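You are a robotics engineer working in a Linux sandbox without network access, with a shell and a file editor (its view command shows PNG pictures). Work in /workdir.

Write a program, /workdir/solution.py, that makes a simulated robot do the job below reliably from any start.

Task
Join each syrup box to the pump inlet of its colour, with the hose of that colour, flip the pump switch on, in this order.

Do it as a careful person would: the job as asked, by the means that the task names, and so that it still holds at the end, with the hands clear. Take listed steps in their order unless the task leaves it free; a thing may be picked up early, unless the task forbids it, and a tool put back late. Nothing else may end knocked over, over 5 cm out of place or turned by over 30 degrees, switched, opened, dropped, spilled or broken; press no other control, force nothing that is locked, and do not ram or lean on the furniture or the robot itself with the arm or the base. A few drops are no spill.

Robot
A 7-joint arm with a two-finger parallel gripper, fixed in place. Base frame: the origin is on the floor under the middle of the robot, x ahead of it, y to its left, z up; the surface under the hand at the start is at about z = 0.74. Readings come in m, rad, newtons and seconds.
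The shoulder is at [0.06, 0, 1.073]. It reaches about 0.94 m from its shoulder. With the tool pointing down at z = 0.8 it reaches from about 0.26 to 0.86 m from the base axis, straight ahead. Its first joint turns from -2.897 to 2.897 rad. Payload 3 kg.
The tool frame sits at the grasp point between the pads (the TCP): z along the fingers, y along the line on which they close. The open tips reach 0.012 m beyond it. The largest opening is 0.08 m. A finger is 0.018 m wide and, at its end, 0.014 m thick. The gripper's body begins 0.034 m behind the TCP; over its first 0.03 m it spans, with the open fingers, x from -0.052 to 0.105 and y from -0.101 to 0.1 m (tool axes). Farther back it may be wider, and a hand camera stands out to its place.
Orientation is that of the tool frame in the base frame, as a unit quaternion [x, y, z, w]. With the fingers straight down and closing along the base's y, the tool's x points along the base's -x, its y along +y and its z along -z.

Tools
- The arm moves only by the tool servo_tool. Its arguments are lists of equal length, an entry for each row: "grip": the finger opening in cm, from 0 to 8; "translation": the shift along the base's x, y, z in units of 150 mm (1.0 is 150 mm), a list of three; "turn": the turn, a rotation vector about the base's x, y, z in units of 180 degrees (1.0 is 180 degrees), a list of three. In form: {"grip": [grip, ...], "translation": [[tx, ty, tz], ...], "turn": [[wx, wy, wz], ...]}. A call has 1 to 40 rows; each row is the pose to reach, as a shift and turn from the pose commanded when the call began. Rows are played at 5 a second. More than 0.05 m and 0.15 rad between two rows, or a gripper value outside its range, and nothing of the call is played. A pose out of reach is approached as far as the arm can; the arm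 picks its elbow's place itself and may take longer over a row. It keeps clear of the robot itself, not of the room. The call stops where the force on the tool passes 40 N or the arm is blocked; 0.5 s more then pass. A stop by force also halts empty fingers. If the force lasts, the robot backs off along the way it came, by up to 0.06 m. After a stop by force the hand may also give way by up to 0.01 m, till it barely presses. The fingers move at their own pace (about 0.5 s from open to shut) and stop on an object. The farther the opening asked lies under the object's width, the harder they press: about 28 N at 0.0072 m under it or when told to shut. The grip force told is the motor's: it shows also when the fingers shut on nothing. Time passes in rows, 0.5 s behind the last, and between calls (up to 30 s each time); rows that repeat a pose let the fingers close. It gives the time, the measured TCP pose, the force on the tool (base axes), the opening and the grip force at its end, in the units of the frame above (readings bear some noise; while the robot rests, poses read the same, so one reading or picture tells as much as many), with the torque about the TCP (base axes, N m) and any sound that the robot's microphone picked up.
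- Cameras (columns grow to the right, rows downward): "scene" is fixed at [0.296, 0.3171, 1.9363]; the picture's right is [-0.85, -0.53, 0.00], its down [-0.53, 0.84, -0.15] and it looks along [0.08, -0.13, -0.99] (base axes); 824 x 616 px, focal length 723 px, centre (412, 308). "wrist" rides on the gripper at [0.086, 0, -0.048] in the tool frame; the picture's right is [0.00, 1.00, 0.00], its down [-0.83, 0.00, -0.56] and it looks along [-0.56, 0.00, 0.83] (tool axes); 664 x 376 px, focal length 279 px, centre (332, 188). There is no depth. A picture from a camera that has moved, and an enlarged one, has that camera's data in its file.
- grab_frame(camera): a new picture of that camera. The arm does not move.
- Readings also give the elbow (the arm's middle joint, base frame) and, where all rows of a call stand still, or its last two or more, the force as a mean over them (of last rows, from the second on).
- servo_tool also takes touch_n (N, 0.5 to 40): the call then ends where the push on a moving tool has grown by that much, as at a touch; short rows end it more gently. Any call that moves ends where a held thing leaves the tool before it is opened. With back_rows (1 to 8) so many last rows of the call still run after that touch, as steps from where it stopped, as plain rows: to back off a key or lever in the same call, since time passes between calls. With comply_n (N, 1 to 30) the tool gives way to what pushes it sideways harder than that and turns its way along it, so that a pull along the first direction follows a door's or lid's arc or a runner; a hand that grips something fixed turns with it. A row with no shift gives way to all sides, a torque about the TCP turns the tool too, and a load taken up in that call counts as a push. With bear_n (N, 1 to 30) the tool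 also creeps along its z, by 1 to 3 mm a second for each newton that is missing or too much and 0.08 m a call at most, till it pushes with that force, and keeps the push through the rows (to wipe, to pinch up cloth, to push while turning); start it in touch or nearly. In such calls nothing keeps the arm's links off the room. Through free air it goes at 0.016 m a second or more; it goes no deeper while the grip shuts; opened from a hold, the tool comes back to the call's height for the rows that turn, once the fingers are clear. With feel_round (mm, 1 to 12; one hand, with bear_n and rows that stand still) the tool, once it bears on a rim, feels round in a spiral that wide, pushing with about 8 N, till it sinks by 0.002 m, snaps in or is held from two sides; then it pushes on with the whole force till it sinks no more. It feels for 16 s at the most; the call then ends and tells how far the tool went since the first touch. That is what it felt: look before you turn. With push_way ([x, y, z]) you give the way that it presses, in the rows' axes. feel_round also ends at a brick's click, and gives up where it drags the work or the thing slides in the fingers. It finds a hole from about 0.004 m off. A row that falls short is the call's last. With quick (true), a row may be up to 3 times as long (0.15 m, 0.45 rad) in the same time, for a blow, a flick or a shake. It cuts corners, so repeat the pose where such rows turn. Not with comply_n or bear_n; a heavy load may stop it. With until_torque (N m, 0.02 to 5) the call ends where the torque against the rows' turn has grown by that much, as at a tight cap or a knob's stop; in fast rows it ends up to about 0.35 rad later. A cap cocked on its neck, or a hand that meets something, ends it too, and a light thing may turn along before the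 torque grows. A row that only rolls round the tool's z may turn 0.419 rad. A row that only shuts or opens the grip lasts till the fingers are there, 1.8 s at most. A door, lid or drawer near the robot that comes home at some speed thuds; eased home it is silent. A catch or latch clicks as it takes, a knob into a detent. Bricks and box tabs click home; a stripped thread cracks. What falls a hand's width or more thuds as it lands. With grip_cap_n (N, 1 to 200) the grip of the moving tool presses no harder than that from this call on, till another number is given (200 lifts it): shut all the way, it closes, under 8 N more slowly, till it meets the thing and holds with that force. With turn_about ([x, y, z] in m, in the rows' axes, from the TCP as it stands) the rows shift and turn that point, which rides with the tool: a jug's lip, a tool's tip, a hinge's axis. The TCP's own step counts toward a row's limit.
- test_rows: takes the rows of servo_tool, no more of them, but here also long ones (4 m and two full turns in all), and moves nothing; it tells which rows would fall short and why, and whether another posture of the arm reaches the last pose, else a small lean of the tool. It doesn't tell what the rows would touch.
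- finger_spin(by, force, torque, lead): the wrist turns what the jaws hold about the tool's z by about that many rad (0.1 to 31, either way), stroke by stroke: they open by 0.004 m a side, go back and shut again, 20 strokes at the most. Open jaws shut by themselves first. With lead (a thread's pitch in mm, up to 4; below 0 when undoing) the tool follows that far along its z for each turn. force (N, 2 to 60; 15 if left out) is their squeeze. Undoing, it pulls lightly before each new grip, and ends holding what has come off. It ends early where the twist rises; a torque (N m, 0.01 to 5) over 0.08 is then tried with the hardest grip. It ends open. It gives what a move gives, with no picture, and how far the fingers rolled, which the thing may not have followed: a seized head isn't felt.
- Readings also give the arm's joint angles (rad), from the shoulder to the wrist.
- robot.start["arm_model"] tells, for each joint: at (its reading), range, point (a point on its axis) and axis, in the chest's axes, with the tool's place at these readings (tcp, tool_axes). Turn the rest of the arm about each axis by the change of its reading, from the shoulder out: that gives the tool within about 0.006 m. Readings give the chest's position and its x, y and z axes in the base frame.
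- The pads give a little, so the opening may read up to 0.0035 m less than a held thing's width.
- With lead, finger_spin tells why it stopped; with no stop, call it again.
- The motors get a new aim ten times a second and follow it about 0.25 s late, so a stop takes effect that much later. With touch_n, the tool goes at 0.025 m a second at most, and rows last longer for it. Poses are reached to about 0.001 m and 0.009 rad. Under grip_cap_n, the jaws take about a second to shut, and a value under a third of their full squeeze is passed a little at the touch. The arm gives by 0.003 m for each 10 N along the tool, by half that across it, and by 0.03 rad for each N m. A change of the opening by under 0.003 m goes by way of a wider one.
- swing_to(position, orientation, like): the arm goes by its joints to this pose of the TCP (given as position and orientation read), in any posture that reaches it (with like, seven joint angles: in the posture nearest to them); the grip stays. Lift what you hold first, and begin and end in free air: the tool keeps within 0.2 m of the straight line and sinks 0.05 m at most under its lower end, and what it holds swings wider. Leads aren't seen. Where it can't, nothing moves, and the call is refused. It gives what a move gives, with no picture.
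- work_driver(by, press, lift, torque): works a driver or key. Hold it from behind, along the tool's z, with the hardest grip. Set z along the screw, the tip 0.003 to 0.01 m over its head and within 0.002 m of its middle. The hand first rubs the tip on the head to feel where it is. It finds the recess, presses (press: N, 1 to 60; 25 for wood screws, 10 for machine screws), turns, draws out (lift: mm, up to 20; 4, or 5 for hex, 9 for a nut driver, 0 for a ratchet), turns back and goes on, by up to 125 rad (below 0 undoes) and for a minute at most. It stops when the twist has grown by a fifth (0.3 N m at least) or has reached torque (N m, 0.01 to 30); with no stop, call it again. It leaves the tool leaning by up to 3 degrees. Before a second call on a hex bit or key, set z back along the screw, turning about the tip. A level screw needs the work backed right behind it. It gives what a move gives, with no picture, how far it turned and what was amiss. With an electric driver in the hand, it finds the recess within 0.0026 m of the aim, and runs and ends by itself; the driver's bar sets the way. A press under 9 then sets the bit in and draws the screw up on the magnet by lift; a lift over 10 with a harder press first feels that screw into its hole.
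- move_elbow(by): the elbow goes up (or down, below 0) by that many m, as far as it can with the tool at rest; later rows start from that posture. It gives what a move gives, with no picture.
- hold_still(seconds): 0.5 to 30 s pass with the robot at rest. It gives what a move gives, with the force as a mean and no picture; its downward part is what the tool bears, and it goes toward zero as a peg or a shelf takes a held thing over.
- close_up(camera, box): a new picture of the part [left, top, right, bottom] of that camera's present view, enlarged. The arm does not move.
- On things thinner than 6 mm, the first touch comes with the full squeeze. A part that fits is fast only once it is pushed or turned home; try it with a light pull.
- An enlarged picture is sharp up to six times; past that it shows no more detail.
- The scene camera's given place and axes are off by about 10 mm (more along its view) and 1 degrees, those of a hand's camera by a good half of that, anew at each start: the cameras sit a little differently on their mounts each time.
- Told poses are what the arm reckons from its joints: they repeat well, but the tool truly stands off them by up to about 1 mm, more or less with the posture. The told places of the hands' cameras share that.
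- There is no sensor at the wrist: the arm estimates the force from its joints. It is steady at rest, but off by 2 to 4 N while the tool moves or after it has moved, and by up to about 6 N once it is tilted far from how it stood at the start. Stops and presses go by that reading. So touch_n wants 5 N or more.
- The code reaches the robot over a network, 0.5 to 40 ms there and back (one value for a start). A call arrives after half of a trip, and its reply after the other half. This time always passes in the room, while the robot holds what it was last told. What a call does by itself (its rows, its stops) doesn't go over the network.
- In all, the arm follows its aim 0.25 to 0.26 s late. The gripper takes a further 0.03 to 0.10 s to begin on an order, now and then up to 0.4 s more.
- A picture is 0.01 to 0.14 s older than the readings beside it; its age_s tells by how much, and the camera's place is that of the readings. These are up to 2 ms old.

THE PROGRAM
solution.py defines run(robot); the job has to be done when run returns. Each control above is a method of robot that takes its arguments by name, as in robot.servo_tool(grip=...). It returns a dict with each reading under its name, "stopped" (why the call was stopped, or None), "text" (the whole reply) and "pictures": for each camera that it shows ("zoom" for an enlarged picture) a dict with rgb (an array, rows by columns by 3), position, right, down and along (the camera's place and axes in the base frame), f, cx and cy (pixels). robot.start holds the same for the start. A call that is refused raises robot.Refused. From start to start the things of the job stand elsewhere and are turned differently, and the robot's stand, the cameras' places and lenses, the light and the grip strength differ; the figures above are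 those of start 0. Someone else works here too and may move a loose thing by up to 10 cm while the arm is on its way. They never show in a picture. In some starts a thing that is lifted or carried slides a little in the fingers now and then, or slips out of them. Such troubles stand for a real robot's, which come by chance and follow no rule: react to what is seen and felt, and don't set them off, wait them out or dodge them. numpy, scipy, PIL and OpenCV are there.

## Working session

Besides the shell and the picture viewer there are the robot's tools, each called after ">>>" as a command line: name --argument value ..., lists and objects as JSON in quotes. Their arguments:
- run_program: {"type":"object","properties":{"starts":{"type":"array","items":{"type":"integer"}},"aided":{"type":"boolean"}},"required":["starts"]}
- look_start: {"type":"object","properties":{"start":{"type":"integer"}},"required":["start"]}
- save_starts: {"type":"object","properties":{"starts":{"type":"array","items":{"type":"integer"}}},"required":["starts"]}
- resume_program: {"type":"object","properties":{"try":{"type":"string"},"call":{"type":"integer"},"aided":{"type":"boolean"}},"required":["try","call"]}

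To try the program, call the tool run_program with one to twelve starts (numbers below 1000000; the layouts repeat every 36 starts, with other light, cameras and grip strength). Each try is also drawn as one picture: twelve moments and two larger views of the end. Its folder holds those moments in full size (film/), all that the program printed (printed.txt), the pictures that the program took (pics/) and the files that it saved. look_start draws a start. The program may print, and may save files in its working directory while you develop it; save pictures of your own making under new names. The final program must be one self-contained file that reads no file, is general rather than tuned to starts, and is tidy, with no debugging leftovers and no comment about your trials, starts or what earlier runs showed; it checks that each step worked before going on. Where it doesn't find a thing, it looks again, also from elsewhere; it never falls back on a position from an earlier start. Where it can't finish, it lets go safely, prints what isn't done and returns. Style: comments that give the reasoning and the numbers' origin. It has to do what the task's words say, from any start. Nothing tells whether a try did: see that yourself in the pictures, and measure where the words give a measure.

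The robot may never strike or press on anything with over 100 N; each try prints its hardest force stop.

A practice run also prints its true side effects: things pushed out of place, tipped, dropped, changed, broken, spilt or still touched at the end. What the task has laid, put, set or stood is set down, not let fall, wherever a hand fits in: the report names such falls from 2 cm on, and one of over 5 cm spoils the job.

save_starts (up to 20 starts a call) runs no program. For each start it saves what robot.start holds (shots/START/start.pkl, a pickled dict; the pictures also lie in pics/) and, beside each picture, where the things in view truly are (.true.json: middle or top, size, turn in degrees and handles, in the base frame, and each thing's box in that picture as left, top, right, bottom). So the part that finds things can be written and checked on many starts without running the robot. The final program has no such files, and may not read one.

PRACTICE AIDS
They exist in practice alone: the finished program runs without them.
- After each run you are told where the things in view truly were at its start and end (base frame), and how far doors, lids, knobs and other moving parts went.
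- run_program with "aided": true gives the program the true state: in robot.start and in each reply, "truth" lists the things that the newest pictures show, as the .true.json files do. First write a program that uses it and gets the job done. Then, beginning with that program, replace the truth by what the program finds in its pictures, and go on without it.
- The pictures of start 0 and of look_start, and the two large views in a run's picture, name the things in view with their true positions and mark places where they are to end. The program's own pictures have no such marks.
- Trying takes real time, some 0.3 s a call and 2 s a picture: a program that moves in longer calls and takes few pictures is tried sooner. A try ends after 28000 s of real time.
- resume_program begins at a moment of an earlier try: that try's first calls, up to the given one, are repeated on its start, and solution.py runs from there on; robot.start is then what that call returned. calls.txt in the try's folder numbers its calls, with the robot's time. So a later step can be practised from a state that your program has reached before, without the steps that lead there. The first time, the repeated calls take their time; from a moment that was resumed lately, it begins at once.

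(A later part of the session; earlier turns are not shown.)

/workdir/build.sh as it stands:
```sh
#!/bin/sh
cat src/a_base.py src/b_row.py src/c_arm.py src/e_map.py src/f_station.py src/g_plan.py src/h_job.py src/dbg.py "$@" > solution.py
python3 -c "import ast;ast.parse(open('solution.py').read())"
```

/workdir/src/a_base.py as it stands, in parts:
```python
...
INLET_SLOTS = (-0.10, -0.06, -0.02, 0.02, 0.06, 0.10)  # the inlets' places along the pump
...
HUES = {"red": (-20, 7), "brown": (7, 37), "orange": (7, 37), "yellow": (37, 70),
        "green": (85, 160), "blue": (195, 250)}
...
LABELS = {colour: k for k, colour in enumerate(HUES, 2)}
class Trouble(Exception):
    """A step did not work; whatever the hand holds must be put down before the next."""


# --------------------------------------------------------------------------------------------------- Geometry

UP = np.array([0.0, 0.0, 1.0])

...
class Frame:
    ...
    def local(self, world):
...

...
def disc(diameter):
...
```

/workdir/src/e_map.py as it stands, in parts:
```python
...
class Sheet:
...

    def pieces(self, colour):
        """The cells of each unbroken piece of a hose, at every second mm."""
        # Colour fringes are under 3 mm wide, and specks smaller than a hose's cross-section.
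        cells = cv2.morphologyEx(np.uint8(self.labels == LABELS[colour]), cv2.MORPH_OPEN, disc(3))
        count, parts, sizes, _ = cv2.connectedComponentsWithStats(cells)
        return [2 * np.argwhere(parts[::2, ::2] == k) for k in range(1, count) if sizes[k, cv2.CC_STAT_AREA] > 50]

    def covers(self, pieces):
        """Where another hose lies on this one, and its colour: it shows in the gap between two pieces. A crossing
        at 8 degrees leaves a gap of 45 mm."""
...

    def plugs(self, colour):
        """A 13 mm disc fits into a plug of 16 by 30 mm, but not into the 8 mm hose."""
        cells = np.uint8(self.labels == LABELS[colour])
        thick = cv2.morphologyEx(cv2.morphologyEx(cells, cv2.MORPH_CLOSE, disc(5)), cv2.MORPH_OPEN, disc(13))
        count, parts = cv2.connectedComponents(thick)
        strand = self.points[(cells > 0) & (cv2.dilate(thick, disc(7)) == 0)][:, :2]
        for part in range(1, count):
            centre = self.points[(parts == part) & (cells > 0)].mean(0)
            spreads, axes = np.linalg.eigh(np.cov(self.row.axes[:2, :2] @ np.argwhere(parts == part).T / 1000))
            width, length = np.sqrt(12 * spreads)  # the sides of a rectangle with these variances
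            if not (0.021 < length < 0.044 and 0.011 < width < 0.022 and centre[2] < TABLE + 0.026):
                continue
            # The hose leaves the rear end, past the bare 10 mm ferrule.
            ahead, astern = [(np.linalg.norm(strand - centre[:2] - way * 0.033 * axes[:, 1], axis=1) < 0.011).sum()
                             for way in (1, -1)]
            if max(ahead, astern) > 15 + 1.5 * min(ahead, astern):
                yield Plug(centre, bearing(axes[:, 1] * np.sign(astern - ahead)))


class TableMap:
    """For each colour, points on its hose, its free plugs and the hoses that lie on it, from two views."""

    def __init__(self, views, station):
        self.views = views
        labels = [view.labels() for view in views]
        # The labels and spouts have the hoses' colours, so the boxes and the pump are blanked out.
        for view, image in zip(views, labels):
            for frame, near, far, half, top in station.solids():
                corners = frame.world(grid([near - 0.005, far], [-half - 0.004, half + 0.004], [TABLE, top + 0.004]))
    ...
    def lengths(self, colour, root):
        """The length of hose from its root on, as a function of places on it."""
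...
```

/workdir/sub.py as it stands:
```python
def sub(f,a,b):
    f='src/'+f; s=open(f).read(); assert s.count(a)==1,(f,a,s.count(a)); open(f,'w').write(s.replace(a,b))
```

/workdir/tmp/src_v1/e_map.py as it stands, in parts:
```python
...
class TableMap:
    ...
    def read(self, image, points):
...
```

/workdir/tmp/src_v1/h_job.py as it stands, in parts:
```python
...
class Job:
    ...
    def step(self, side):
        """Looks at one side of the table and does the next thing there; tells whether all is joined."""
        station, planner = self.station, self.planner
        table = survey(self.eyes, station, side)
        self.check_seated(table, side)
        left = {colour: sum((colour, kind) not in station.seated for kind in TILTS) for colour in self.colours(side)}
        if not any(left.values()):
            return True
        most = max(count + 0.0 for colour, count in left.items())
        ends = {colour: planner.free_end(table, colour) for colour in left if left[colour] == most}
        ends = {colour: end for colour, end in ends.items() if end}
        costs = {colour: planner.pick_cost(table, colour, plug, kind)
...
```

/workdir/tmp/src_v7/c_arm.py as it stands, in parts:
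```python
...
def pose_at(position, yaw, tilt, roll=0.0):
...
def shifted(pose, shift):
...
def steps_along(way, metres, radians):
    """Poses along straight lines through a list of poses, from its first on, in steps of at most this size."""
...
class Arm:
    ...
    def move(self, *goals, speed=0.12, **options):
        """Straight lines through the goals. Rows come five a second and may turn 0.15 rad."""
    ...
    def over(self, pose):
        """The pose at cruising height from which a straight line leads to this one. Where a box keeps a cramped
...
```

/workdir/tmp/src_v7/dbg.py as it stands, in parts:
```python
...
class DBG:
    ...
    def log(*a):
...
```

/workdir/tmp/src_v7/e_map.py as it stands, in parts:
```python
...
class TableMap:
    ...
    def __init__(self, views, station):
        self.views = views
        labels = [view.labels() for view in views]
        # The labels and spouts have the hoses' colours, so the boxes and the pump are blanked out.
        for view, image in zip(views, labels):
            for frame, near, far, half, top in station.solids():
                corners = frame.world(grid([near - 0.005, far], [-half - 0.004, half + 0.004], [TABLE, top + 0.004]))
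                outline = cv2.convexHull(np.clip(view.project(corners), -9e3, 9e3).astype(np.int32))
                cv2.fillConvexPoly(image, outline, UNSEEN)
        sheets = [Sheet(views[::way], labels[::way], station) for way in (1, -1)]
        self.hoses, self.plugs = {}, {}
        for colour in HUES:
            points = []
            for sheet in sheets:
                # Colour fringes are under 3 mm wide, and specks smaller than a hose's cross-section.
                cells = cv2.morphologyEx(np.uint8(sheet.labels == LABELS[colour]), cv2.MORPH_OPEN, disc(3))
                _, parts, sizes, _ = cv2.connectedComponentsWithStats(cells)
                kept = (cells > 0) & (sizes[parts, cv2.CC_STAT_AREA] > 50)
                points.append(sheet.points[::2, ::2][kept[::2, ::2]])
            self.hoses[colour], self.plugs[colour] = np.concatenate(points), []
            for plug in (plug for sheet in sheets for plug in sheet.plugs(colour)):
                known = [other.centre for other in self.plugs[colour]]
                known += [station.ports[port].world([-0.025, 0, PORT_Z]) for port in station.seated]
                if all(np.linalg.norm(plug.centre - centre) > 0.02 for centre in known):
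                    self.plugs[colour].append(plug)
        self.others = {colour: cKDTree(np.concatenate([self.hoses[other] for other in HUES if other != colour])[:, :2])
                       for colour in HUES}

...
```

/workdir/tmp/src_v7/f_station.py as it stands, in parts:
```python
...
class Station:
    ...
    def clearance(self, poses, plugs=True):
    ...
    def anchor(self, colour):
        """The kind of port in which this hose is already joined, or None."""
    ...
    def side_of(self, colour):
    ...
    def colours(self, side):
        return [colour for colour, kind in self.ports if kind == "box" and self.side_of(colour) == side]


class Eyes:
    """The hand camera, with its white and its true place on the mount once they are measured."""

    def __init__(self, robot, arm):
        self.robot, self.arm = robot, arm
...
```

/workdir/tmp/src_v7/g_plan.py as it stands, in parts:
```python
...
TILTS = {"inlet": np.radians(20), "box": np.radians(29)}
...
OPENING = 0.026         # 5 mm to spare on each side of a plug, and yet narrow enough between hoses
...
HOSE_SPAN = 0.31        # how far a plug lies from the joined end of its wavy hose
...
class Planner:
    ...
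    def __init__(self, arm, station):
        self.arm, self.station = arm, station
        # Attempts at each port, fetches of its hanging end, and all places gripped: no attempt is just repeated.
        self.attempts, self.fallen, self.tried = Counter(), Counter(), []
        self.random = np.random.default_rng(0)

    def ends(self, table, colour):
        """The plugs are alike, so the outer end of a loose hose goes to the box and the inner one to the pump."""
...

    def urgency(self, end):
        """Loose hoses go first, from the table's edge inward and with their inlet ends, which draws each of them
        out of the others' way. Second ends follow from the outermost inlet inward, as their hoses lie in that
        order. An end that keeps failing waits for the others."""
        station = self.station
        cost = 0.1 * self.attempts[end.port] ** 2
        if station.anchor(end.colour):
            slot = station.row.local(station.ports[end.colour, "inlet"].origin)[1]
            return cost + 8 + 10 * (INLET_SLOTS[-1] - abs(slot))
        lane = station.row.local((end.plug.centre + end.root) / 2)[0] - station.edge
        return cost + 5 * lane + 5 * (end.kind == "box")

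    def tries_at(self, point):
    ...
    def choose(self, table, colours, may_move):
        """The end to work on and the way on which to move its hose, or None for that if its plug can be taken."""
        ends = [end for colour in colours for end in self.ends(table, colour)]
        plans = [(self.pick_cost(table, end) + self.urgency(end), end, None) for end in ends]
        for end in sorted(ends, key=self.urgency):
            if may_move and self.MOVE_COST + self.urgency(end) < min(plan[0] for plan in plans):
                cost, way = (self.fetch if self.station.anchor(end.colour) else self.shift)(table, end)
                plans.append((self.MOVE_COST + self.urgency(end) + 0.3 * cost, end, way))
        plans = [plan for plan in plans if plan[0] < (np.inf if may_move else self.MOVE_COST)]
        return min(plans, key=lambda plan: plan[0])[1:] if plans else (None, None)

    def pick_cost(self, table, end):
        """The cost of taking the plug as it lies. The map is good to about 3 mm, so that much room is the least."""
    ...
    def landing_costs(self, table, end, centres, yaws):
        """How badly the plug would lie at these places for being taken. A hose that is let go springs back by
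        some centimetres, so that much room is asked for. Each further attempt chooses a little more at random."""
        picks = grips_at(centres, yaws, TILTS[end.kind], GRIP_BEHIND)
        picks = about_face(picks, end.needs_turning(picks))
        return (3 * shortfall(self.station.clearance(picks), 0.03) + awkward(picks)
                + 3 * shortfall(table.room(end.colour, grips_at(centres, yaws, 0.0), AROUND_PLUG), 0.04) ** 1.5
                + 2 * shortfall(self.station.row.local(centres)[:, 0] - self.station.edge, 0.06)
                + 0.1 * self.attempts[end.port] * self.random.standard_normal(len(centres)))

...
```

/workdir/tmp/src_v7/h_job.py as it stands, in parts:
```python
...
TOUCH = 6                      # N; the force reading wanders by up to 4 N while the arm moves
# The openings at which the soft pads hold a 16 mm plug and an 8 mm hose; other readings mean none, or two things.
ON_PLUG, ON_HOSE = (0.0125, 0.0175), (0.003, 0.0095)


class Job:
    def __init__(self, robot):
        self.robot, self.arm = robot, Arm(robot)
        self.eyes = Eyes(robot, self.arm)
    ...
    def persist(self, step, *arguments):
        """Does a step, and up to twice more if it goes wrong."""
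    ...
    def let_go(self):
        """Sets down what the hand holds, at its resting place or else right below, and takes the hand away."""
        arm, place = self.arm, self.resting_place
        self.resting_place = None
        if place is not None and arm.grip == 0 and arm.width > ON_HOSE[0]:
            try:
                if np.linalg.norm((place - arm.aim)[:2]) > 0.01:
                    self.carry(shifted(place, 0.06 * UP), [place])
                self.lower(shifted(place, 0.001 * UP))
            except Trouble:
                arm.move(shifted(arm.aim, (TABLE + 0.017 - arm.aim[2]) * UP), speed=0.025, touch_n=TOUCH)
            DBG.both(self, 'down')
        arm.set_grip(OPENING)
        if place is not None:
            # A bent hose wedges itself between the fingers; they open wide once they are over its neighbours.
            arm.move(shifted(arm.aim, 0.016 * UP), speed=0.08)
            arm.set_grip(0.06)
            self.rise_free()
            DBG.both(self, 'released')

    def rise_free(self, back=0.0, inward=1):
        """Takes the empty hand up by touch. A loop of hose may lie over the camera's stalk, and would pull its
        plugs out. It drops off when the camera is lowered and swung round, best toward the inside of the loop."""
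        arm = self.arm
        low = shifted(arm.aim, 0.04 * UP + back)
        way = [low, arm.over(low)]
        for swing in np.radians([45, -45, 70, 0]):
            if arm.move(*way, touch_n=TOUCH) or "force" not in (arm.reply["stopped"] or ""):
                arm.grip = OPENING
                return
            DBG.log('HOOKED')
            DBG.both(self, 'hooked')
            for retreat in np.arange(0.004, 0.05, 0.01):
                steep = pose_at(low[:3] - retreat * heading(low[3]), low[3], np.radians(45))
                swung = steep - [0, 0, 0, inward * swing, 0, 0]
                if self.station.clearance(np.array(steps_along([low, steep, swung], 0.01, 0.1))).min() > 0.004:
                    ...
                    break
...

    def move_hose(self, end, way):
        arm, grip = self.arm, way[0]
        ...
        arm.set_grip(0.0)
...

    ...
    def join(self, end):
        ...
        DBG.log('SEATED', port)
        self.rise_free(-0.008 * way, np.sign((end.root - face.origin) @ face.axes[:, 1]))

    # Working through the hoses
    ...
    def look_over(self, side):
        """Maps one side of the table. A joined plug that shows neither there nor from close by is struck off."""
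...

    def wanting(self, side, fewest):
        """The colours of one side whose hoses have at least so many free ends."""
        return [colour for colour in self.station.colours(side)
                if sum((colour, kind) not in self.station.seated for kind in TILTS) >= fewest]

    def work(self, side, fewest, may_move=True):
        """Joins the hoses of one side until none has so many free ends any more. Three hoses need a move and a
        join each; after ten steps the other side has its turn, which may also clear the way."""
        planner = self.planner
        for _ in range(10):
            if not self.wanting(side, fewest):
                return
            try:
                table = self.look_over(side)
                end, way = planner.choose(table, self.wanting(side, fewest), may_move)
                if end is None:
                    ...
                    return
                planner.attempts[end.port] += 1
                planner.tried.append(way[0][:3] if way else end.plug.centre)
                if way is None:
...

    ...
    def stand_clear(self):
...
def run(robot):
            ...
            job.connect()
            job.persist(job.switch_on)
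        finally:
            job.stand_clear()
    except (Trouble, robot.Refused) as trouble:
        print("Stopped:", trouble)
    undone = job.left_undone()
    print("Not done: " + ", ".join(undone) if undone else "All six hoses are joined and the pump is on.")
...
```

View /workdir/tmp/m.png

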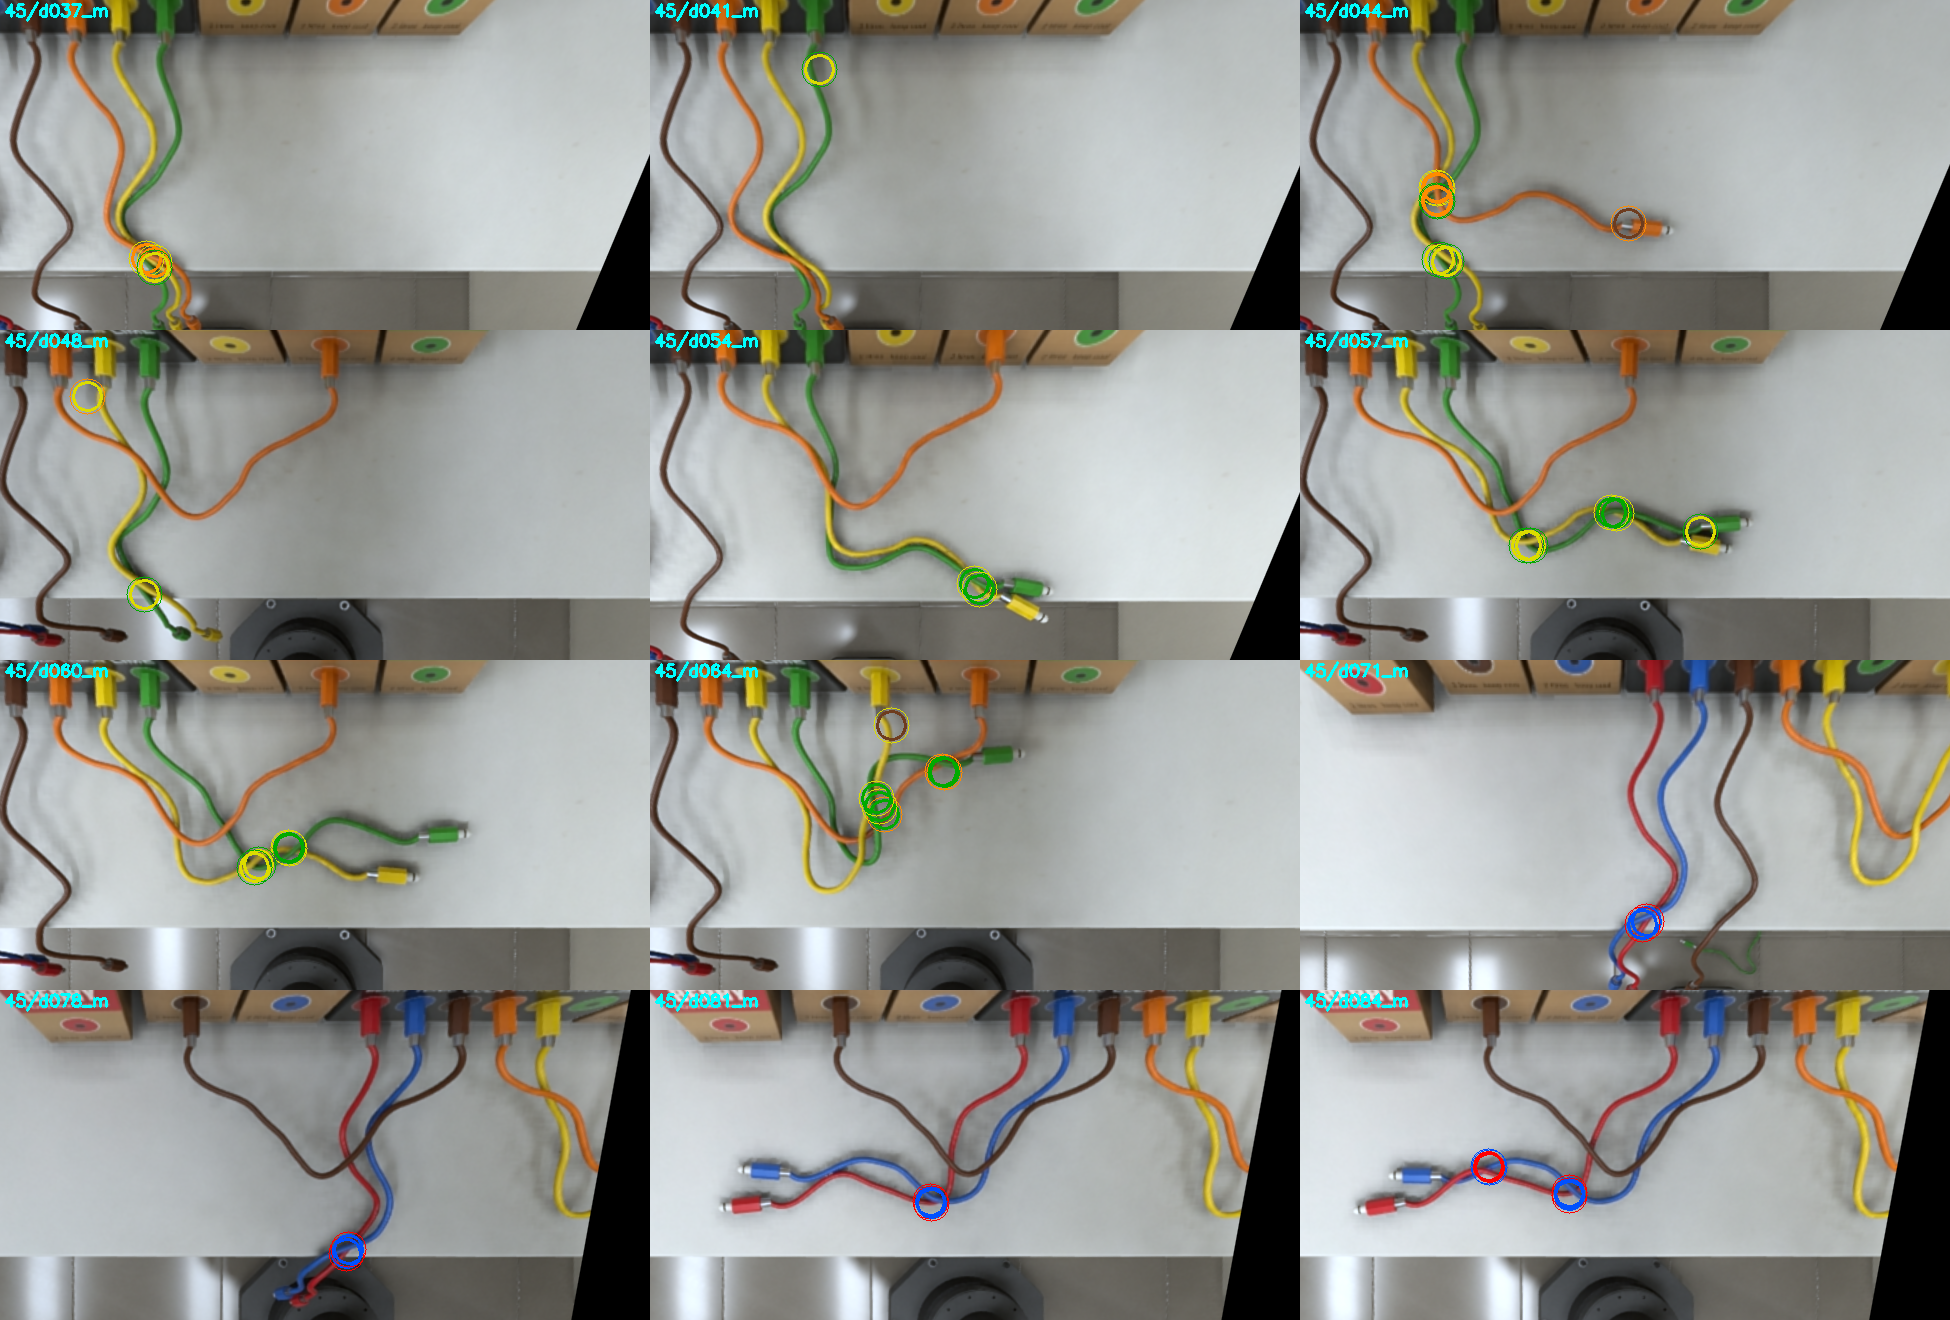

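```bash
cd /workdir; cp tmp/src_v7/e_map.py src/e_map.py; python3 - <<'E'
from sub import sub
sub('e_map.py','''    def plugs(self, colour):
        """A 13 mm disc''','''    def pieces(self, colour):
        """Points on each unbroken piece of a hose, 2 mm apart."""
        # Colour fringes are under 3 mm wide, and specks smaller than a hose's cross-section.
        cells = cv2.morphologyEx(np.uint8(self.labels == LABELS[colour]), cv2.MORPH_OPEN, disc(3))
        count, parts, sizes, _ = cv2.connectedComponentsWithStats(cells)
        return [self.points[::2, ::2][parts[::2, ::2] == k] for k in range(1, count) if sizes[k, cv2.CC_STAT_AREA] > 50]

    def plugs(self, colour):
        """A 13 mm disc''')
sub('e_map.py','''        self.hoses, self.plugs = {}, {}
        for colour in HUES:
            points = []
            for sheet in sheets:
                # Colour fringes are under 3 mm wide, and specks smaller than a hose's cross-section.
                cells = cv2.morphologyEx(np.uint8(sheet.labels == LABELS[colour]), cv2.MORPH_OPEN, disc(3))
                _, parts, sizes, _ = cv2.connectedComponentsWithStats(cells)
                kept = (cells > 0) & (sizes[parts, cv2.CC_STAT_AREA] > 50)
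                points.append(sheet.points[::2, ::2][kept[::2, ::2]])
            self.hoses[colour], self.plugs[colour] = np.concatenate(points), []
''','''        self.hoses, self.breaks, self.plugs = {}, {}, {}
        for colour in HUES:
            first, second = (sheet.pieces(colour) for sheet in sheets)
            self.hoses[colour], self.plugs[colour] = np.vstack([np.zeros((0, 3)), *first, *second]), []
            self.breaks[colour] = [*breaks_between(first), *breaks_between(second)]
''')
sub('e_map.py','''class TableMap:
    """For each colour, points on its hose and its free plugs, from two views."""''','''def breaks_between(pieces):
    """The middles of the gaps in a hose. Another that crosses it at only 8 degrees hides 45 mm of it."""
    for one, other in combinations(pieces, 2):
        gaps, nearest = cKDTree(one[:, :2]).query(other[:, :2])
        if gaps.min() < 0.045:
            yield (one[nearest[gaps.argmin()]] + other[gaps.argmin()]) / 2


class TableMap:
    """For each colour, points on its hose, the breaks in it and its free plugs, from two views."""''')

sub('g_plan.py','''    def urgency(self, end):
        """Loose hoses go first, from the table's edge inward and with their inlet ends, which draws each of them
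        out of the others' way. Second ends follow from the outermost inlet inward, as their hoses lie in that
        order. An end that keeps failing waits for the others."""
        station = self.station
        cost = 0.1 * self.attempts[end.port] ** 2
        if station.anchor(end.colour):
            slot = station.row.local(station.ports[end.colour, "inlet"].origin)[1]
            return cost + 8 + 10 * (INLET_SLOTS[-1] - abs(slot))
        lane = station.row.local((end.plug.centre + end.root) / 2)[0] - station.edge
        return cost + 5 * lane + 5 * (end.kind == "box")
''','''    def burden(self, table, end):
        """How far out on this hose an unfinished one lies on it, as a share of its length: there the other shows
        in a break. The break at the plug's own ferrule does not count."""
        others = [table.hoses[colour] for colour in self.station.unfinished(1) if colour != end.colour]
        tree = cKDTree(np.vstack([end.plug.centre, *others])[:, :2])
        covered = [point for point in table.breaks[end.colour]
                   if tree.query(point[:2])[0] < 0.003 and np.linalg.norm(point - end.plug.centre) > 0.035 * end.seen]
        return table.lengths(end.colour, end.root)(np.array([end.root, *covered])).max() / HOSE_SPAN

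    def rank(self, table, end):
        """Loose hoses go first, from the table's edge inward and with their inlet ends, which draws each of them
        out of the others' way. Of second ends the uppermost goes first, since one from below would drag the others
        into folds; then they follow from the outermost inlet inward, as their hoses lie in that order."""
        station = self.station
        if station.anchor(end.colour):
            slot = station.row.local(station.ports[end.colour, "inlet"].origin)[1]
            DBG.log('burden', end.port, round(self.burden(table, end), 2))
            return 8 + 4 * self.burden(table, end) + 10 * (INLET_SLOTS[-1] - abs(slot))
        lane = station.row.local((end.plug.centre + end.root) / 2)[0] - station.edge
        return 5 * lane + 5 * (end.kind == "box")
''')
sub('g_plan.py','''        ends = [end for colour in colours for end in self.ends(table, colour)]
        plans = [(self.pick_cost(table, end) + self.urgency(end), end, None) for end in ends]
        for end in sorted(ends, key=self.urgency):
            if may_move and self.MOVE_COST + self.urgency(end) < min(plan[0] for plan in plans):
                cost, way = (self.fetch if self.station.anchor(end.colour) else self.shift)(table, end)
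                plans.append((self.MOVE_COST + self.urgency(end) + 0.3 * cost, end, way))
''','''        ranks = {end: self.rank(table, end) for colour in colours for end in self.ends(table, colour)}
        # A step that has been tried over and over waits for the others.
        plans = [(rank + 0.3 * self.joins[end.port] ** 2 + self.pick_cost(table, end), end, None)
                 for end, rank in ranks.items()]
        for end in sorted(ranks, key=ranks.get):
            least = ranks[end] + 0.1 * self.moves[end.port] ** 2 + self.MOVE_COST
            if may_move and least < min(plan[0] for plan in plans):
                cost, way = (self.fetch if self.station.anchor(end.colour) else self.shift)(table, end)
                plans.append((least + 0.3 * cost, end, way))
''')
sub('g_plan.py','''        # Attempts at each port, fetches of its hanging end, and all places gripped: no attempt is just repeated.
        self.attempts, self.fallen, self.tried = Counter(), Counter(), []''','''        # For each port the joins, the moves and the fetches from over the edge; and all places gripped so far.
        self.joins, self.moves, self.fallen, self.tried = Counter(), Counter(), Counter(), []''')
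sub('g_plan.py','0.1 * self.attempts[end.port] * self.random','0.1 * self.moves[end.port] * self.random')
sub('g_plan.py','Each further attempt chooses','Each further move chooses')
sub('h_job.py','''                planner.attempts[end.port] += 1
''','''                (planner.moves if way else planner.joins)[end.port] += 1
''')
sub('h_job.py','''    def wanting(self, side, fewest):
        """The colours of one side whose hoses have at least so many free ends."""
        return [colour for colour in self.station.colours(side)
                if sum((colour, kind) not in self.station.seated for kind in TILTS) >= fewest]

''','')
sub('h_job.py','''            if not self.wanting(side, fewest):
                return
            try:
                table = self.look_over(side)
                end, way = planner.choose(table, self.wanting(side, fewest), may_move)''','''            if not station.unfinished(fewest, side):
                return
            try:
                table = self.look_over(side)
                end, way = planner.choose(table, station.unfinished(fewest, side), may_move)''')
sub('h_job.py','''        planner = self.planner
        for _ in range(10):''','''        station, planner = self.station, self.planner
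        for _ in range(10):''')
sub('f_station.py','''self.side_of(colour) == side]
''','''self.side_of(colour) == side]

    def unfinished(self, fewest, side):
        """The colours of one side whose hoses have at least so many free ends."""
        return [colour for colour in self.colours(side)
                if sum((colour, kind) not in self.seated for kind in ("inlet", "box")) >= fewest]
''')
sub('g_plan.py','''        others = [table.hoses[colour] for colour in self.station.unfinished(1) if colour != end.colour]
        tree = cKDTree(np.vstack([end.plug.centre, *others])[:, :2])
''','''        others = set(self.station.unfinished(1, self.station.side_of(end.colour))) - {end.colour}
        tree = cKDTree(np.vstack([end.root, *(table.hoses[colour] for colour in others)])[:, :2])
''')
E
./build.sh; python3 t_plan.py runs/031_start45/d0{37,41,44,48,54,57,60,64,71,78,81,84}_map.pkl | grep -v '^pick\|^fetch'
```

```text
runs/031_start45/d037_map.pkl
burden ('orange', 'box') 0.0
burden ('yellow', 'box') 0.72
burden ('green', 'box') 0.73
  -> ('orange', 'box') True 0.7s
runs/031_start45/d041_map.pkl
burden ('orange', 'box') 0.0
burden ('yellow', 'box') 0.0
burden ('green', 'box') 0.0
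  -> ('green', 'box') True 1.5s
runs/031_start45/d044_map.pkl
burden ('orange', 'box') 0.0
burden ('yellow', 'box') 0.42
burden ('green', 'box') 0.74
  -> ('orange', 'box') False 0.1s
runs/031_start45/d048_map.pkl
burden ('yellow', 'box') 0.0
burden ('green', 'box') 0.73
  -> ('yellow', 'box') True 0.5s
runs/031_start45/d054_map.pkl
burden ('yellow', 'box') 1.13
burden ('green', 'box') 0.0
  -> ('green', 'box') True 0.6s
runs/031_start45/d057_map.pkl
burden ('yellow', 'box') 0.91
burden ('green', 'box') 0.55
  -> ('green', 'box') True 0.5s
runs/031_start45/d060_map.pkl
burden ('yellow', 'box') 0.91
burden ('green', 'box') 0.55
  -> ('green', 'box') False 0.1s
runs/031_start45/d064_map.pkl
burden ('green', 'box') 0.0
  -> ('green', 'box') True 0.5s
runs/031_start45/d071_map.pkl
burden ('red', 'box') 0.72
burden ('brown', 'box') 0.0
burden ('blue', 'box') 0.0
  -> ('brown', 'box') True 0.9s
runs/031_start45/d078_map.pkl
burden ('red', 'box') 0.72
burden ('blue', 'box') 0.0
  -> ('blue', 'box') True 0.4s
runs/031_start45/d081_map.pkl
burden ('red', 'box') 0.56
burden ('blue', 'box') 0.0
  -> ('blue', 'box') True 0.5s
runs/031_start45/d084_map.pkl
burden ('red', 'box') 0.53
burden ('blue', 'box') 1.03
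  -> ('red', 'box') False 0.0s
```

```bash
cd /workdir; python3 - <<'E'
from sub import sub
sub('e_map.py','''Another that crosses it at only 8 degrees hides 45 mm of it.''','''Another that crosses it at only 5 degrees hides 8 cm of it.''')
sub('e_map.py','gaps.min() < 0.045','gaps.min() < 0.08')
E
./build.sh; python3 t_plan.py runs/031_start45/d0{37,41,44,48,54,57,60,64,71,78,81,84}_map.pkl | grep -v '^pick\|^fetch' | tr '\n' ' ' | sed 's/runs/\nruns/g; s/burden//g'; grep -n "HOOKED" -B12 -A14 runs/030_start141/log.txt | cut -c1-200
```

```text
runs/031_start45/d037_map.pkl  ('orange', 'box') 0.0  ('yellow', 'box') 0.72  ('green', 'box') 0.73   -> ('orange', 'box') True 0.5s 
runs/031_start45/d041_map.pkl  ('orange', 'box') 0.0  ('yellow', 'box') 0.0  ('green', 'box') 0.76   -> ('orange', 'box') True 1.0s 
runs/031_start45/d044_map.pkl  ('orange', 'box') 0.0  ('yellow', 'box') 0.42  ('green', 'box') 0.74   -> ('orange', 'box') False 0.1s 
runs/031_start45/d048_map.pkl  ('yellow', 'box') 0.0  ('green', 'box') 0.73   -> ('yellow', 'box') True 0.5s 
runs/031_start45/d054_map.pkl  ('yellow', 'box') 1.13  ('green', 'box') 0.49   -> ('green', 'box') True 0.6s 
runs/031_start45/d057_map.pkl  ('yellow', 'box') 0.91  ('green', 'box') 0.55   -> ('green', 'box') True 0.5s 
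runs/031_start45/d060_map.pkl  ('yellow', 'box') 0.91  ('green', 'box') 0.55   -> ('green', 'box') False 0.1s 
runs/031_start45/d064_map.pkl  ('green', 'box') 0.0   -> ('green', 'box') True 0.4s 
runs/031_start45/d071_map.pkl  ('red', 'box') 0.72  ('brown', 'box') 0.0  ('blue', 'box') 0.0   -> ('brown', 'box') True 0.9s 
runs/031_start45/d078_map.pkl  ('red', 'box') 0.72  ('blue', 'box') 0.0   -> ('blue', 'box') True 0.7s 
runs/031_start45/d081_map.pkl  ('red', 'box') 0.56  ('blue', 'box') 0.0   -> ('blue', 'box') True 0.5s 
runs/031_start45/d084_map.pkl  ('red', 'box') 0.53  ('blue', 'box') 1.09   -> ('red', 'box') False 0.0s 21-  t1049.3 [0.358, -0.0653, 0.8347] [-107.4, 31.0, -0.2] F [1.3, -1.5, 0.3] w 0.0148 q [-1.3, -1.2, 1.8, 2.8, 1.2, 0.9, 1.2]   
22-  t1052.9 [0.4485, 0.0778, 0.8451] [-0.9, 29.3, -0.1] F [3.2, 1.2, 1.5] w 0.0148 q [-1.0, -1.2, 1.8, 2.8, 2.1, 0.8, -0.9]   
23-aim ('yellow', 'box') 60 [ 3.6  0.9 -0.4] 62
24-  t1055.2 [0.4819, 0.0785, 0.7928] [-0.5, 29.1, -0.1] F [1.7, 0.0, 2.0] w 0.0148 q [-1.2, -1.3, 2.0, 2.6, 2.3, 0.8, -1.0]   
25-  t1057.1 [0.4929, 0.0788, 0.7931] [-0.4, 29.0, -0.1] F [-2.8, -0.3, 1.4] w 0.0148 q [-1.3, -1.3, 2.0, 2.6, 2.2, 0.8, -1.0]   
26-  t1057.9 [0.4936, 0.0786, 0.7932] [-0.4, 29.0, -0.0] F [-8.1, 1.6, 1.3] w 0.0148 q [-1.3, -1.3, 2.0, 2.6, 2.2, 0.8, -1.0]   
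27-  t1058.6 [0.4948, 0.0784, 0.7931] [-0.3, 28.8, -0.1] F [-11.0, 2.2, 1.3] w 0.0148 q [-1.3, -1.3, 2.0, 2.6, 2.2, 0.8, -1.0]   
28-  t1059.3 [0.4976, 0.0784, 0.7932] [-0.4, 28.8, -0.0] F [-8.4, 1.8, 1.6] w 0.0148 q [-1.3, -1.3, 2.0, 2.6, 2.2, 0.8, -1.0]  snap 
29-  t1060.1 [0.4976, 0.0784, 0.7932] [-0.4, 28.8, -0.0] F [1.5, 1.1, 1.6] w 0.0148 q [-1.3, -1.3, 2.0, 2.6, 2.2, 0.8, -1.0]   
30-  t1061.0 [0.4977, 0.0784, 0.7932] [-0.4, 28.8, -0.0] F [1.7, 0.4, 1.9] w 0.0229 q [-1.3, -1.3, 2.0, 2.6, 2.2, 0.8, -1.0]   
31-SEATED ('yellow', 'box')
32-  t1063.6 [0.4908, 0.0787, 0.8338] [-0.6, 29.3, 0.0] F [2.9, -1.1, 0.5] w 0.0229 q [-1.2, -1.3, 1.8, 2.7, 2.1, 0.8, -0.9] stopped in row 3: the force on the tool changed by as much as was asked; th
33:HOOKED
34-  t1066.2 [0.4852, 0.0789, 0.8332] [-45.0, 44.8, 0.1] F [1.0, -1.4, 1.2] w 0.0229 q [-1.8, -0.8, 2.5, 2.4, 2.1, -0.4, -0.5]   
35-  t1071.0 [0.4843, 0.0782, 0.9399] [-44.9, 44.5, -0.0] F [0.2, -0.3, 0.8] w 0.0229 q [-1.7, -0.5, 2.3, 2.3, 2.3, -0.6, -0.9]   
36-swing [ 0.9 -0.1 -0.   2.2  0.2  1.1  0.8] margin 0.82
37-  t1074.9 [0.4234, 0.4387, 1.1096] [-0.0, 1.5, 32.3] F [1.8, -0.2, 2.7] w 0.0229 q [0.2, -0.2, 0.6, 2.3, 0.7, 0.7, 0.3]   
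38-  t1076.6 [0.3528, 0.3883, 1.0297] [0.5, -12.9, 0.1] F [1.7, -1.3, 2.4] w 0.0229 q [0.8, -0.1, 0.1, 2.2, 0.2, 1.1, 0.8]   
39-swing [0.8 0.5 0.  1.4 0.3 1.5 0.8] margin 0.97
40-  t1078.7 [0.4419, 0.5292, 1.0298] [0.4, -24.8, -0.1] F [0.6, -1.8, 0.6] w 0.0229 q [0.8, 0.5, 0.1, 1.4, 0.3, 1.5, 0.8]   
41-MAP m005
42-swing [ 0.3 -0.6 -0.   2.7  0.1  1.2  0.3] margin 0.35
43-  t1082.0 [0.3554, 0.1081, 1.0303] [0.5, -13.1, 0.1] F [2.5, -0.7, 1.2] w 0.0229 q [0.3, -0.6, -0.0, 2.7, 0.1, 1.2, 0.3]   
44-swing [-0.1 -0.2 -0.   2.3 -0.   1.4 -0.1] margin 0.72
45-  t1084.2 [0.447, -0.0307, 1.0297] [0.5, -25.1, -0.1] F [3.7, -0.7, 1.4] w 0.0229 q [-0.0, -0.2, -0.0, 2.3, -0.0, 1.4, -0.1]   
46-MAP m006
47-swing [0.4 0.2 0.  2.  0.1 1.1 0.4] margin 0.99
```

```bash
cd /workdir; python3 - <<'E'
from sub import sub
s=open('src/h_job.py').read()
a=s.index('    def rise_free('); b=s.index('    def move_hose(')
new='''    def rises(self, *way):
        """Takes the hand along the way by touch, and tells whether nothing held it back."""
        return self.arm.move(*way, touch_n=TOUCH) or "force" not in (self.arm.reply["stopped"] or "")

    def rise_free(self, turns, back=0.0):
        """Takes the empty hand up. A loop of hose may hang on it and would pull its plugs out; then the hose is
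        slackened by 3 cm and the hand makes one of the turns after another, until the loop has dropped off."""
        arm, station = self.arm, self.station
        low = shifted(arm.aim, 0.04 * UP + back)
        free = self.rises(low, arm.over(low))
        slack = shifted(arm.aim, max(low[2] - arm.aim[2], -0.03) * UP)
        for swing, tilt in np.radians(turns):
            if free:
                break
            DBG.log('HOOKED')
            DBG.both(self, 'hooked')
            for retreat in np.arange(0.004, 0.07, 0.01):
                leaning = pose_at(slack[:3] - retreat * station.row.axes[:, 0], slack[3], tilt)
                way = [slack, leaning, leaning - [0, 0, 0, swing, 0, 0]]
                if station.clearance(np.array(steps_along(way, 0.01, 0.1))).min() > 0.004:
                    arm.move(slack, speed=0.06)
                    arm.move(*way[1:], speed=0.05, touch_n=10)
                    free = self.rises(arm.over(arm.aim))
                    break
        if not free:
            arm.move(slack, speed=0.06)
            raise Caught("the hand is caught in a hose")
        arm.grip = OPENING

'''
open('src/h_job.py','w').write(s[:a]+new+s[b:])
sub('h_job.py','            self.rise_free()\n','            self.rise_free([*OFF_FINGER, *OFF_CAMERA])\n')
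sub('h_job.py','''        self.rise_free(-0.008 * way, np.sign((end.root - face.origin) @ face.axes[:, 1]))
''','''        # The camera is swung toward the inside of the hose's loop first.
        inward = np.sign((end.root - face.origin) @ face.axes[:, 1])
        self.rise_free([*OFF_CAMERA * [inward, 1], *OFF_FINGER], -0.008 * way)
''')
sub('h_job.py','''(0.003, 0.0095)
''','''(0.003, 0.0095)
# Turns of the hand, as swing and tilt in degrees, that shed a loop of hose. From the camera's stalk it drops when
# the camera is lowered and swung round; from the ledge over a finger's pad when the hand is twisted.
OFF_CAMERA = np.array([(45, 45), (-45, 45), (70, 45)])
OFF_FINGER = np.array([(90, 0), (-90, 0), (140, 0), (-140, 0)])
''')
sub('a_base.py','''before the next."""
''','''before the next."""


class Caught(Exception):
    """The hand hangs in a hose, and any further move would tear the hose out."""
''')
sub('h_job.py','''            job.persist(job.switch_on)
        finally:
            job.stand_clear()
    except (Trouble, robot.Refused) as trouble:
''','''            job.persist(job.switch_on)
        except (Trouble, robot.Refused) as trouble:
            print("Stopped:", trouble)
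        job.stand_clear()
    except (Trouble, Caught, robot.Refused) as trouble:
''')
E
./build.sh; sed -n '/^def run/,$p' src/h_job.py; cat t_push.py; grep -n "push\|TROUBLE" -A3 runs/031_start111/log.txt | head -60 | cut -c1-180
```

```text
def run(robot):
    job = Job(robot)
    try:
        try:
            job.persist(job.set_up)
            job.connect()
            job.persist(job.switch_on)
        except (Trouble, robot.Refused) as trouble:
            print("Stopped:", trouble)
        job.stand_clear()
    except (Trouble, Caught, robot.Refused) as trouble:
        print("Stopped:", trouble)
    undone = job.left_undone()
    print("Not done: " + ", ".join(undone) if undone else "All six hoses are joined and the pump is on.")
    DBG.end(job)
from lib import *
s=pickle.load(open('shots/3/start.pkl','rb')); J=Joints(s)
q=np.array([1.1,-0.9,-1.1,2.9,-1.1,0.9,0.9])
for tilt,z in ((45,0.815),(35,0.832),(30,0.838),(25,0.845),(20,0.85)):
  for x in (0.46,0.475,0.51):
    p=pose_at([x,-0.06,z],0,np.radians(tilt))
    poses=[raised(p,CRUISE),p,shifted(p,[0.035,0,0])]
    a,m=J.posture(poses,q); b,_=J.follow(poses[1:2],a)
    print(tilt,x,'cramp %.3f'%cramp(p),np.round(a,1),np.round(b,1),'%.2f'%m)
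24:push -1 -1.6196972517240267 0.018872697944659678
25-  t22.5 [0.4031, 0.0406, 0.9502] [-0.1, 10.1, 0.2] F [1.2, 1.0, -0.6] w 0.0 q [1.1, -0.9, -1.1, 2.9, -1.1, 0.9, 0.9]   
26-swing [ 1.1 -0.9 -1.1  2.9 -1.1  0.9  0.9] margin -1.00
27:TROUBLE a pose is out of reach
28-  t23.5 [0.4031, 0.0405, 0.9502] [-0.1, 10.1, 0.2] F [1.1, 1.0, -0.6] w 0.026 q [1.1, -0.9, -1.1, 2.9, -1.1, 0.9, 0.9]   
29-  t24.2 [0.4031, 0.0405, 0.9502] [-0.1, 10.1, 0.2] F [1.1, 1.2, -0.5] w 0.026 q [1.1, -0.9, -1.1, 2.9, -1.1, 0.9, 0.9]   
30-swing [0.6 0.1 0.  2.2 0.2 1.1 0.5] margin 0.80
--
52:push -1 -1.323126001215996 0.019810853837716122
53-  t46.8 [0.4038, 0.0409, 0.95] [-0.2, 10.2, 0.1] F [0.9, 0.3, 0.1] w 0.0 q [1.1, -0.9, -1.1, 2.9, -1.1, 0.9, 0.9]   
54-swing [ 1.1 -0.9 -1.1  2.9 -1.1  0.9  0.9] margin -1.00
55:TROUBLE a pose is out of reach
56-  t47.9 [0.4038, 0.0409, 0.95] [-0.2, 10.2, 0.1] F [0.9, 0.3, 0.2] w 0.026 q [1.1, -0.9, -1.1, 2.9, -1.1, 0.9, 0.9]   
57-  t48.6 [0.4038, 0.0409, 0.95] [-0.2, 10.2, 0.1] F [0.9, 0.6, 0.3] w 0.026 q [1.1, -0.9, -1.1, 2.9, -1.1, 0.9, 0.9]   
58-swing [ 0.5 -0.   0.   2.3  0.1  1.1  0.4] margin 0.69
--
80:push -1 -1.4688873963949551 0.021130617732867195
81-  t72.7 [0.4044, 0.0403, 0.9499] [0.0, 10.0, 0.1] F [0.5, 1.1, -0.8] w 0.0 q [1.1, -0.9, -1.1, 2.9, -1.1, 0.9, 0.9]   
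82-swing [ 1.1 -0.9 -1.1  2.9 -1.1  0.9  0.9] margin -1.00
83:TROUBLE a pose is out of reach
84-  t73.7 [0.4044, 0.0403, 0.9499] [0.0, 10.0, 0.1] F [0.6, 1.2, -0.7] w 0.026 q [1.1, -0.9, -1.1, 2.9, -1.1, 0.9, 0.9]   
85-  t74.4 [0.4044, 0.0403, 0.9499] [0.0, 10.0, 0.1] F [0.5, 1.2, -0.8] w 0.026 q [1.1, -0.9, -1.1, 2.9, -1.1, 0.9, 0.9]   
86-swing [ 0.8 -0.9 -0.6  2.8 -0.6  1.1  0.6] margin 0.26
```

```bash
cd /workdir; sed -n 8,26p runs/031_start111/log.txt | cut -c1-170; grep -n "^push" -A12 runs/026_start75/log.txt | head -30 | cut -c1-200; ls runs | grep "start39\|start75\|start3$"; ls runs/026_start75/*.pkl | head -3;  ls runs/031_start111/*.pkl | head
```

```text
swing [ 0.6 -0.1  0.   2.7 -0.4  0.4  1. ] margin 0.36
  t12.7 [0.4101, 0.2802, 0.94] [0.1, 14.9, -0.1] F [0.9, 1.5, -0.1] w 0.0262 q [0.7, -0.1, 0.0, 2.7, -0.4, 0.4, 1.0]   
  t13.8 [0.41, 0.2803, 0.8605] [-0.1, 15.1, -0.2] F [1.3, 1.1, -0.5] w 0.0262 q [0.6, 0.1, 0.0, 2.6, -0.7, 0.2, 1.3]   
cal 23 [ 3.8  2.6 -4.3] [-0.65  0.55  0.33] [ 0.52435099  0.30024709 -0.00486922] 0.18611185695633325 [160. 148. 131.]
  t15.3 [0.4098, 0.2798, 0.9399] [-0.1, 14.9, 0.0] F [0.2, 0.7, -1.5] w 0.0262 q [0.6, -0.1, 0.1, 2.7, -0.4, 0.4, 1.0]   
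swing [ 1.1  0.4 -0.   1.8 -0.2  0.8  1.2] margin 0.90
  t17.4 [0.4056, 0.5606, 0.95] [-0.3, 10.1, 0.0] F [1.1, 1.6, -1.1] w 0.0262 q [1.1, 0.4, -0.0, 1.8, -0.2, 0.8, 1.2]   
box blue 60 [-0.0015  0.1723] yaw 0.5 med 0.08
box red 60 [-0.0015  0.3521] yaw -0.2 med 0.09
box brown 60 [-0.0015  0.2621] yaw 0.1 med 0.13
swing [ 1.1 -1.  -1.1  2.9 -1.2  1.   0.9] margin 0.16
  t20.4 [0.4674, 0.0446, 1.0134] [-7.3, 15.2, -6.3] F [2.1, 1.4, -1.0] w 0.0262 q [1.1, -0.7, -0.9, 2.7, -1.0, 1.0, 1.0]   
  t21.4 [0.4028, 0.0406, 0.95] [-0.1, 10.2, 0.2] F [1.2, 0.5, -1.0] w 0.0262 q [1.1, -0.9, -1.1, 2.9, -1.1, 0.9, 0.9]   
box green 60 [-0.0329 -0.3568] yaw 1.6 med 0.07
box yellow 60 [ 0.0013 -0.1719] yaw -0.3 med 0.07
box orange 60 [ 0.0013 -0.2619] yaw 0.2 med 0.11
push -1 -1.6196972517240267 0.018872697944659678
  t22.5 [0.4031, 0.0406, 0.9502] [-0.1, 10.1, 0.2] F [1.2, 1.0, -0.6] w 0.0 q [1.1, -0.9, -1.1, 2.9, -1.1, 0.9, 0.9]   
swing [ 1.1 -0.9 -1.1  2.9 -1.1  0.9  0.9] margin -1.00
24:push -1 -1.2791028370879418 0.018838237730704886
25-  t22.8 [0.4035, 0.0393, 0.9495] [-0.4, 10.0, 0.2] F [1.0, 1.9, 3.1] w 0.0 q [1.1, -0.9, -1.1, 2.9, -1.1, 0.9, 0.9]   
26-swing [ 1.1 -0.5 -1.5  2.7 -1.8  0.2  1.2] margin 0.33
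27-  t24.6 [0.5023, -0.0641, 0.94] [-0.6, 35.0, -0.2] F [0.6, 0.3, 1.9] w 0.0 q [1.1, -0.6, -1.5, 2.7, -1.8, 0.3, 1.2]   
28-  t25.4 [0.4995, -0.0643, 0.9325] [-0.8, 35.0, -0.1] F [0.4, 0.8, 3.8] w 0.0 q [1.1, -0.6, -1.6, 2.7, -1.9, 0.3, 1.2]   
29-  t26.5 [0.4887, -0.0622, 0.9427] [-0.1, 40.0, 5.4] F [0.9, -1.5, 0.0] w 0.0 q [1.0, -0.7, -1.6, 2.7, -2.1, 0.3, 1.3]   
30-  t27.5 [0.4865, -0.062, 0.9369] [0.0, 40.0, 5.4] F [1.5, 0.2, 2.8] w 0.0 q [1.1, -0.8, -1.6, 2.7, -2.1, 0.3, 1.3]   
31-swing by rows
32-test None
33-  t28.9 [0.4772, -0.0612, 0.8952] [-0.3, 38.3, 3.0] F [-2.8, -1.7, 4.4] w 0.0 q [1.2, -0.8, -1.7, 2.7, -2.2, 0.4, 1.4] stopped in row 4: the force on the tool passed its limit at 40 N (the readi  
34-TROUBLE the arm found no way
35-  t29.8 [0.4771, -0.0609, 0.8955] [-0.3, 38.3, 3.0] F [-0.4, 0.6, 3.7] w 0.026 q [1.2, -0.8, -1.7, 2.7, -2.2, 0.4, 1.4]   
36-  t30.5 [0.4771, -0.0609, 0.8955] [-0.3, 38.3, 3.0] F [-0.1, 0.5, 3.7] w 0.026 q [1.2, -0.8, -1.7, 2.7, -2.2, 0.4, 1.4]   
--
61:push -1 -1.6597616479851327 0.01885235006370002
62-  t57.2 [0.4043, 0.0385, 0.9497] [-0.5, 9.9, 0.0] F [1.5, 0.7, 1.8] w 0.0 q [1.1, -0.9, -1.1, 2.9, -1.1, 0.9, 0.9]   
63-swing [ 1.1 -0.6 -1.5  2.7 -1.8  0.3  1.2] margin 0.33
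64-  t59.0 [0.5024, -0.0652, 0.9402] [-0.4, 34.9, 0.1] F [0.0, 1.7, 0.7] w 0.0 q [1.1, -0.6, -1.5, 2.7, -1.8, 0.3, 1.2]   
65-  t59.8 [0.4995, -0.0646, 0.9322] [-0.6, 34.9, 0.1] F [0.5, -0.4, 2.9] w 0.0 q [1.1, -0.6, -1.6, 2.7, -1.9, 0.3, 1.2]   
66-  t61.0 [0.4886, -0.0627, 0.9421] [0.3, 39.9, 5.2] F [0.3, 0.6, 1.9] w 0.0 q [1.1, -0.7, -1.6, 2.7, -2.0, 0.3, 1.3]   
67-  t62.0 [0.4866, -0.0631, 0.9365] [0.3, 39.9, 5.2] F [1.3, -0.4, 3.4] w 0.0 q [1.1, -0.8, -1.6, 2.7, -2.1, 0.3, 1.3]   
68-swing by rows
69-test None
70-  t63.4 [0.4775, -0.0607, 0.8954] [0.1, 38.5, 3.0] F [0.3, 0.9, 2.0] w 0.0 q [1.2, -0.8, -1.7, 2.7, -2.2, 0.4, 1.4] stopped in row 4: the force on the tool passed its limit at 40 N (the readi  
71-TROUBLE the arm found no way
72-  t64.7 [0.4775, -0.0604, 0.8954] [0.1, 38.4, 3.1] F [-0.3, 1.8, 1.1] w 0.026 q [1.2, -0.8, -1.7, 2.7, -2.2, 0.4, 1.4]   
73-  t65.4 [0.4775, -0.0605, 0.8954] [0.1, 38.4, 3.1] F [-0.4, 1.8, 1.0] w 0.026 q [1.2, -0.8, -1.7, 2.7, -2.2, 0.4, 1.4]   
--
98:push -1 -1.6086126666975864 0.01937245984573706
99-  t91.3 [0.4052, 0.0394, 0.9497] [0.1, 10.0, -0.1] F [1.1, 0.5, 0.9] w 0.0 q [1.1, -0.9, -1.1, 2.9, -1.1, 0.9, 0.9]   
020_start39
026_start75ls: cannot access 'runs/026_start75/*.pkl': No such file or directory
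ls: cannot access 'runs/031_start111/*.pkl': No such file or directory
```

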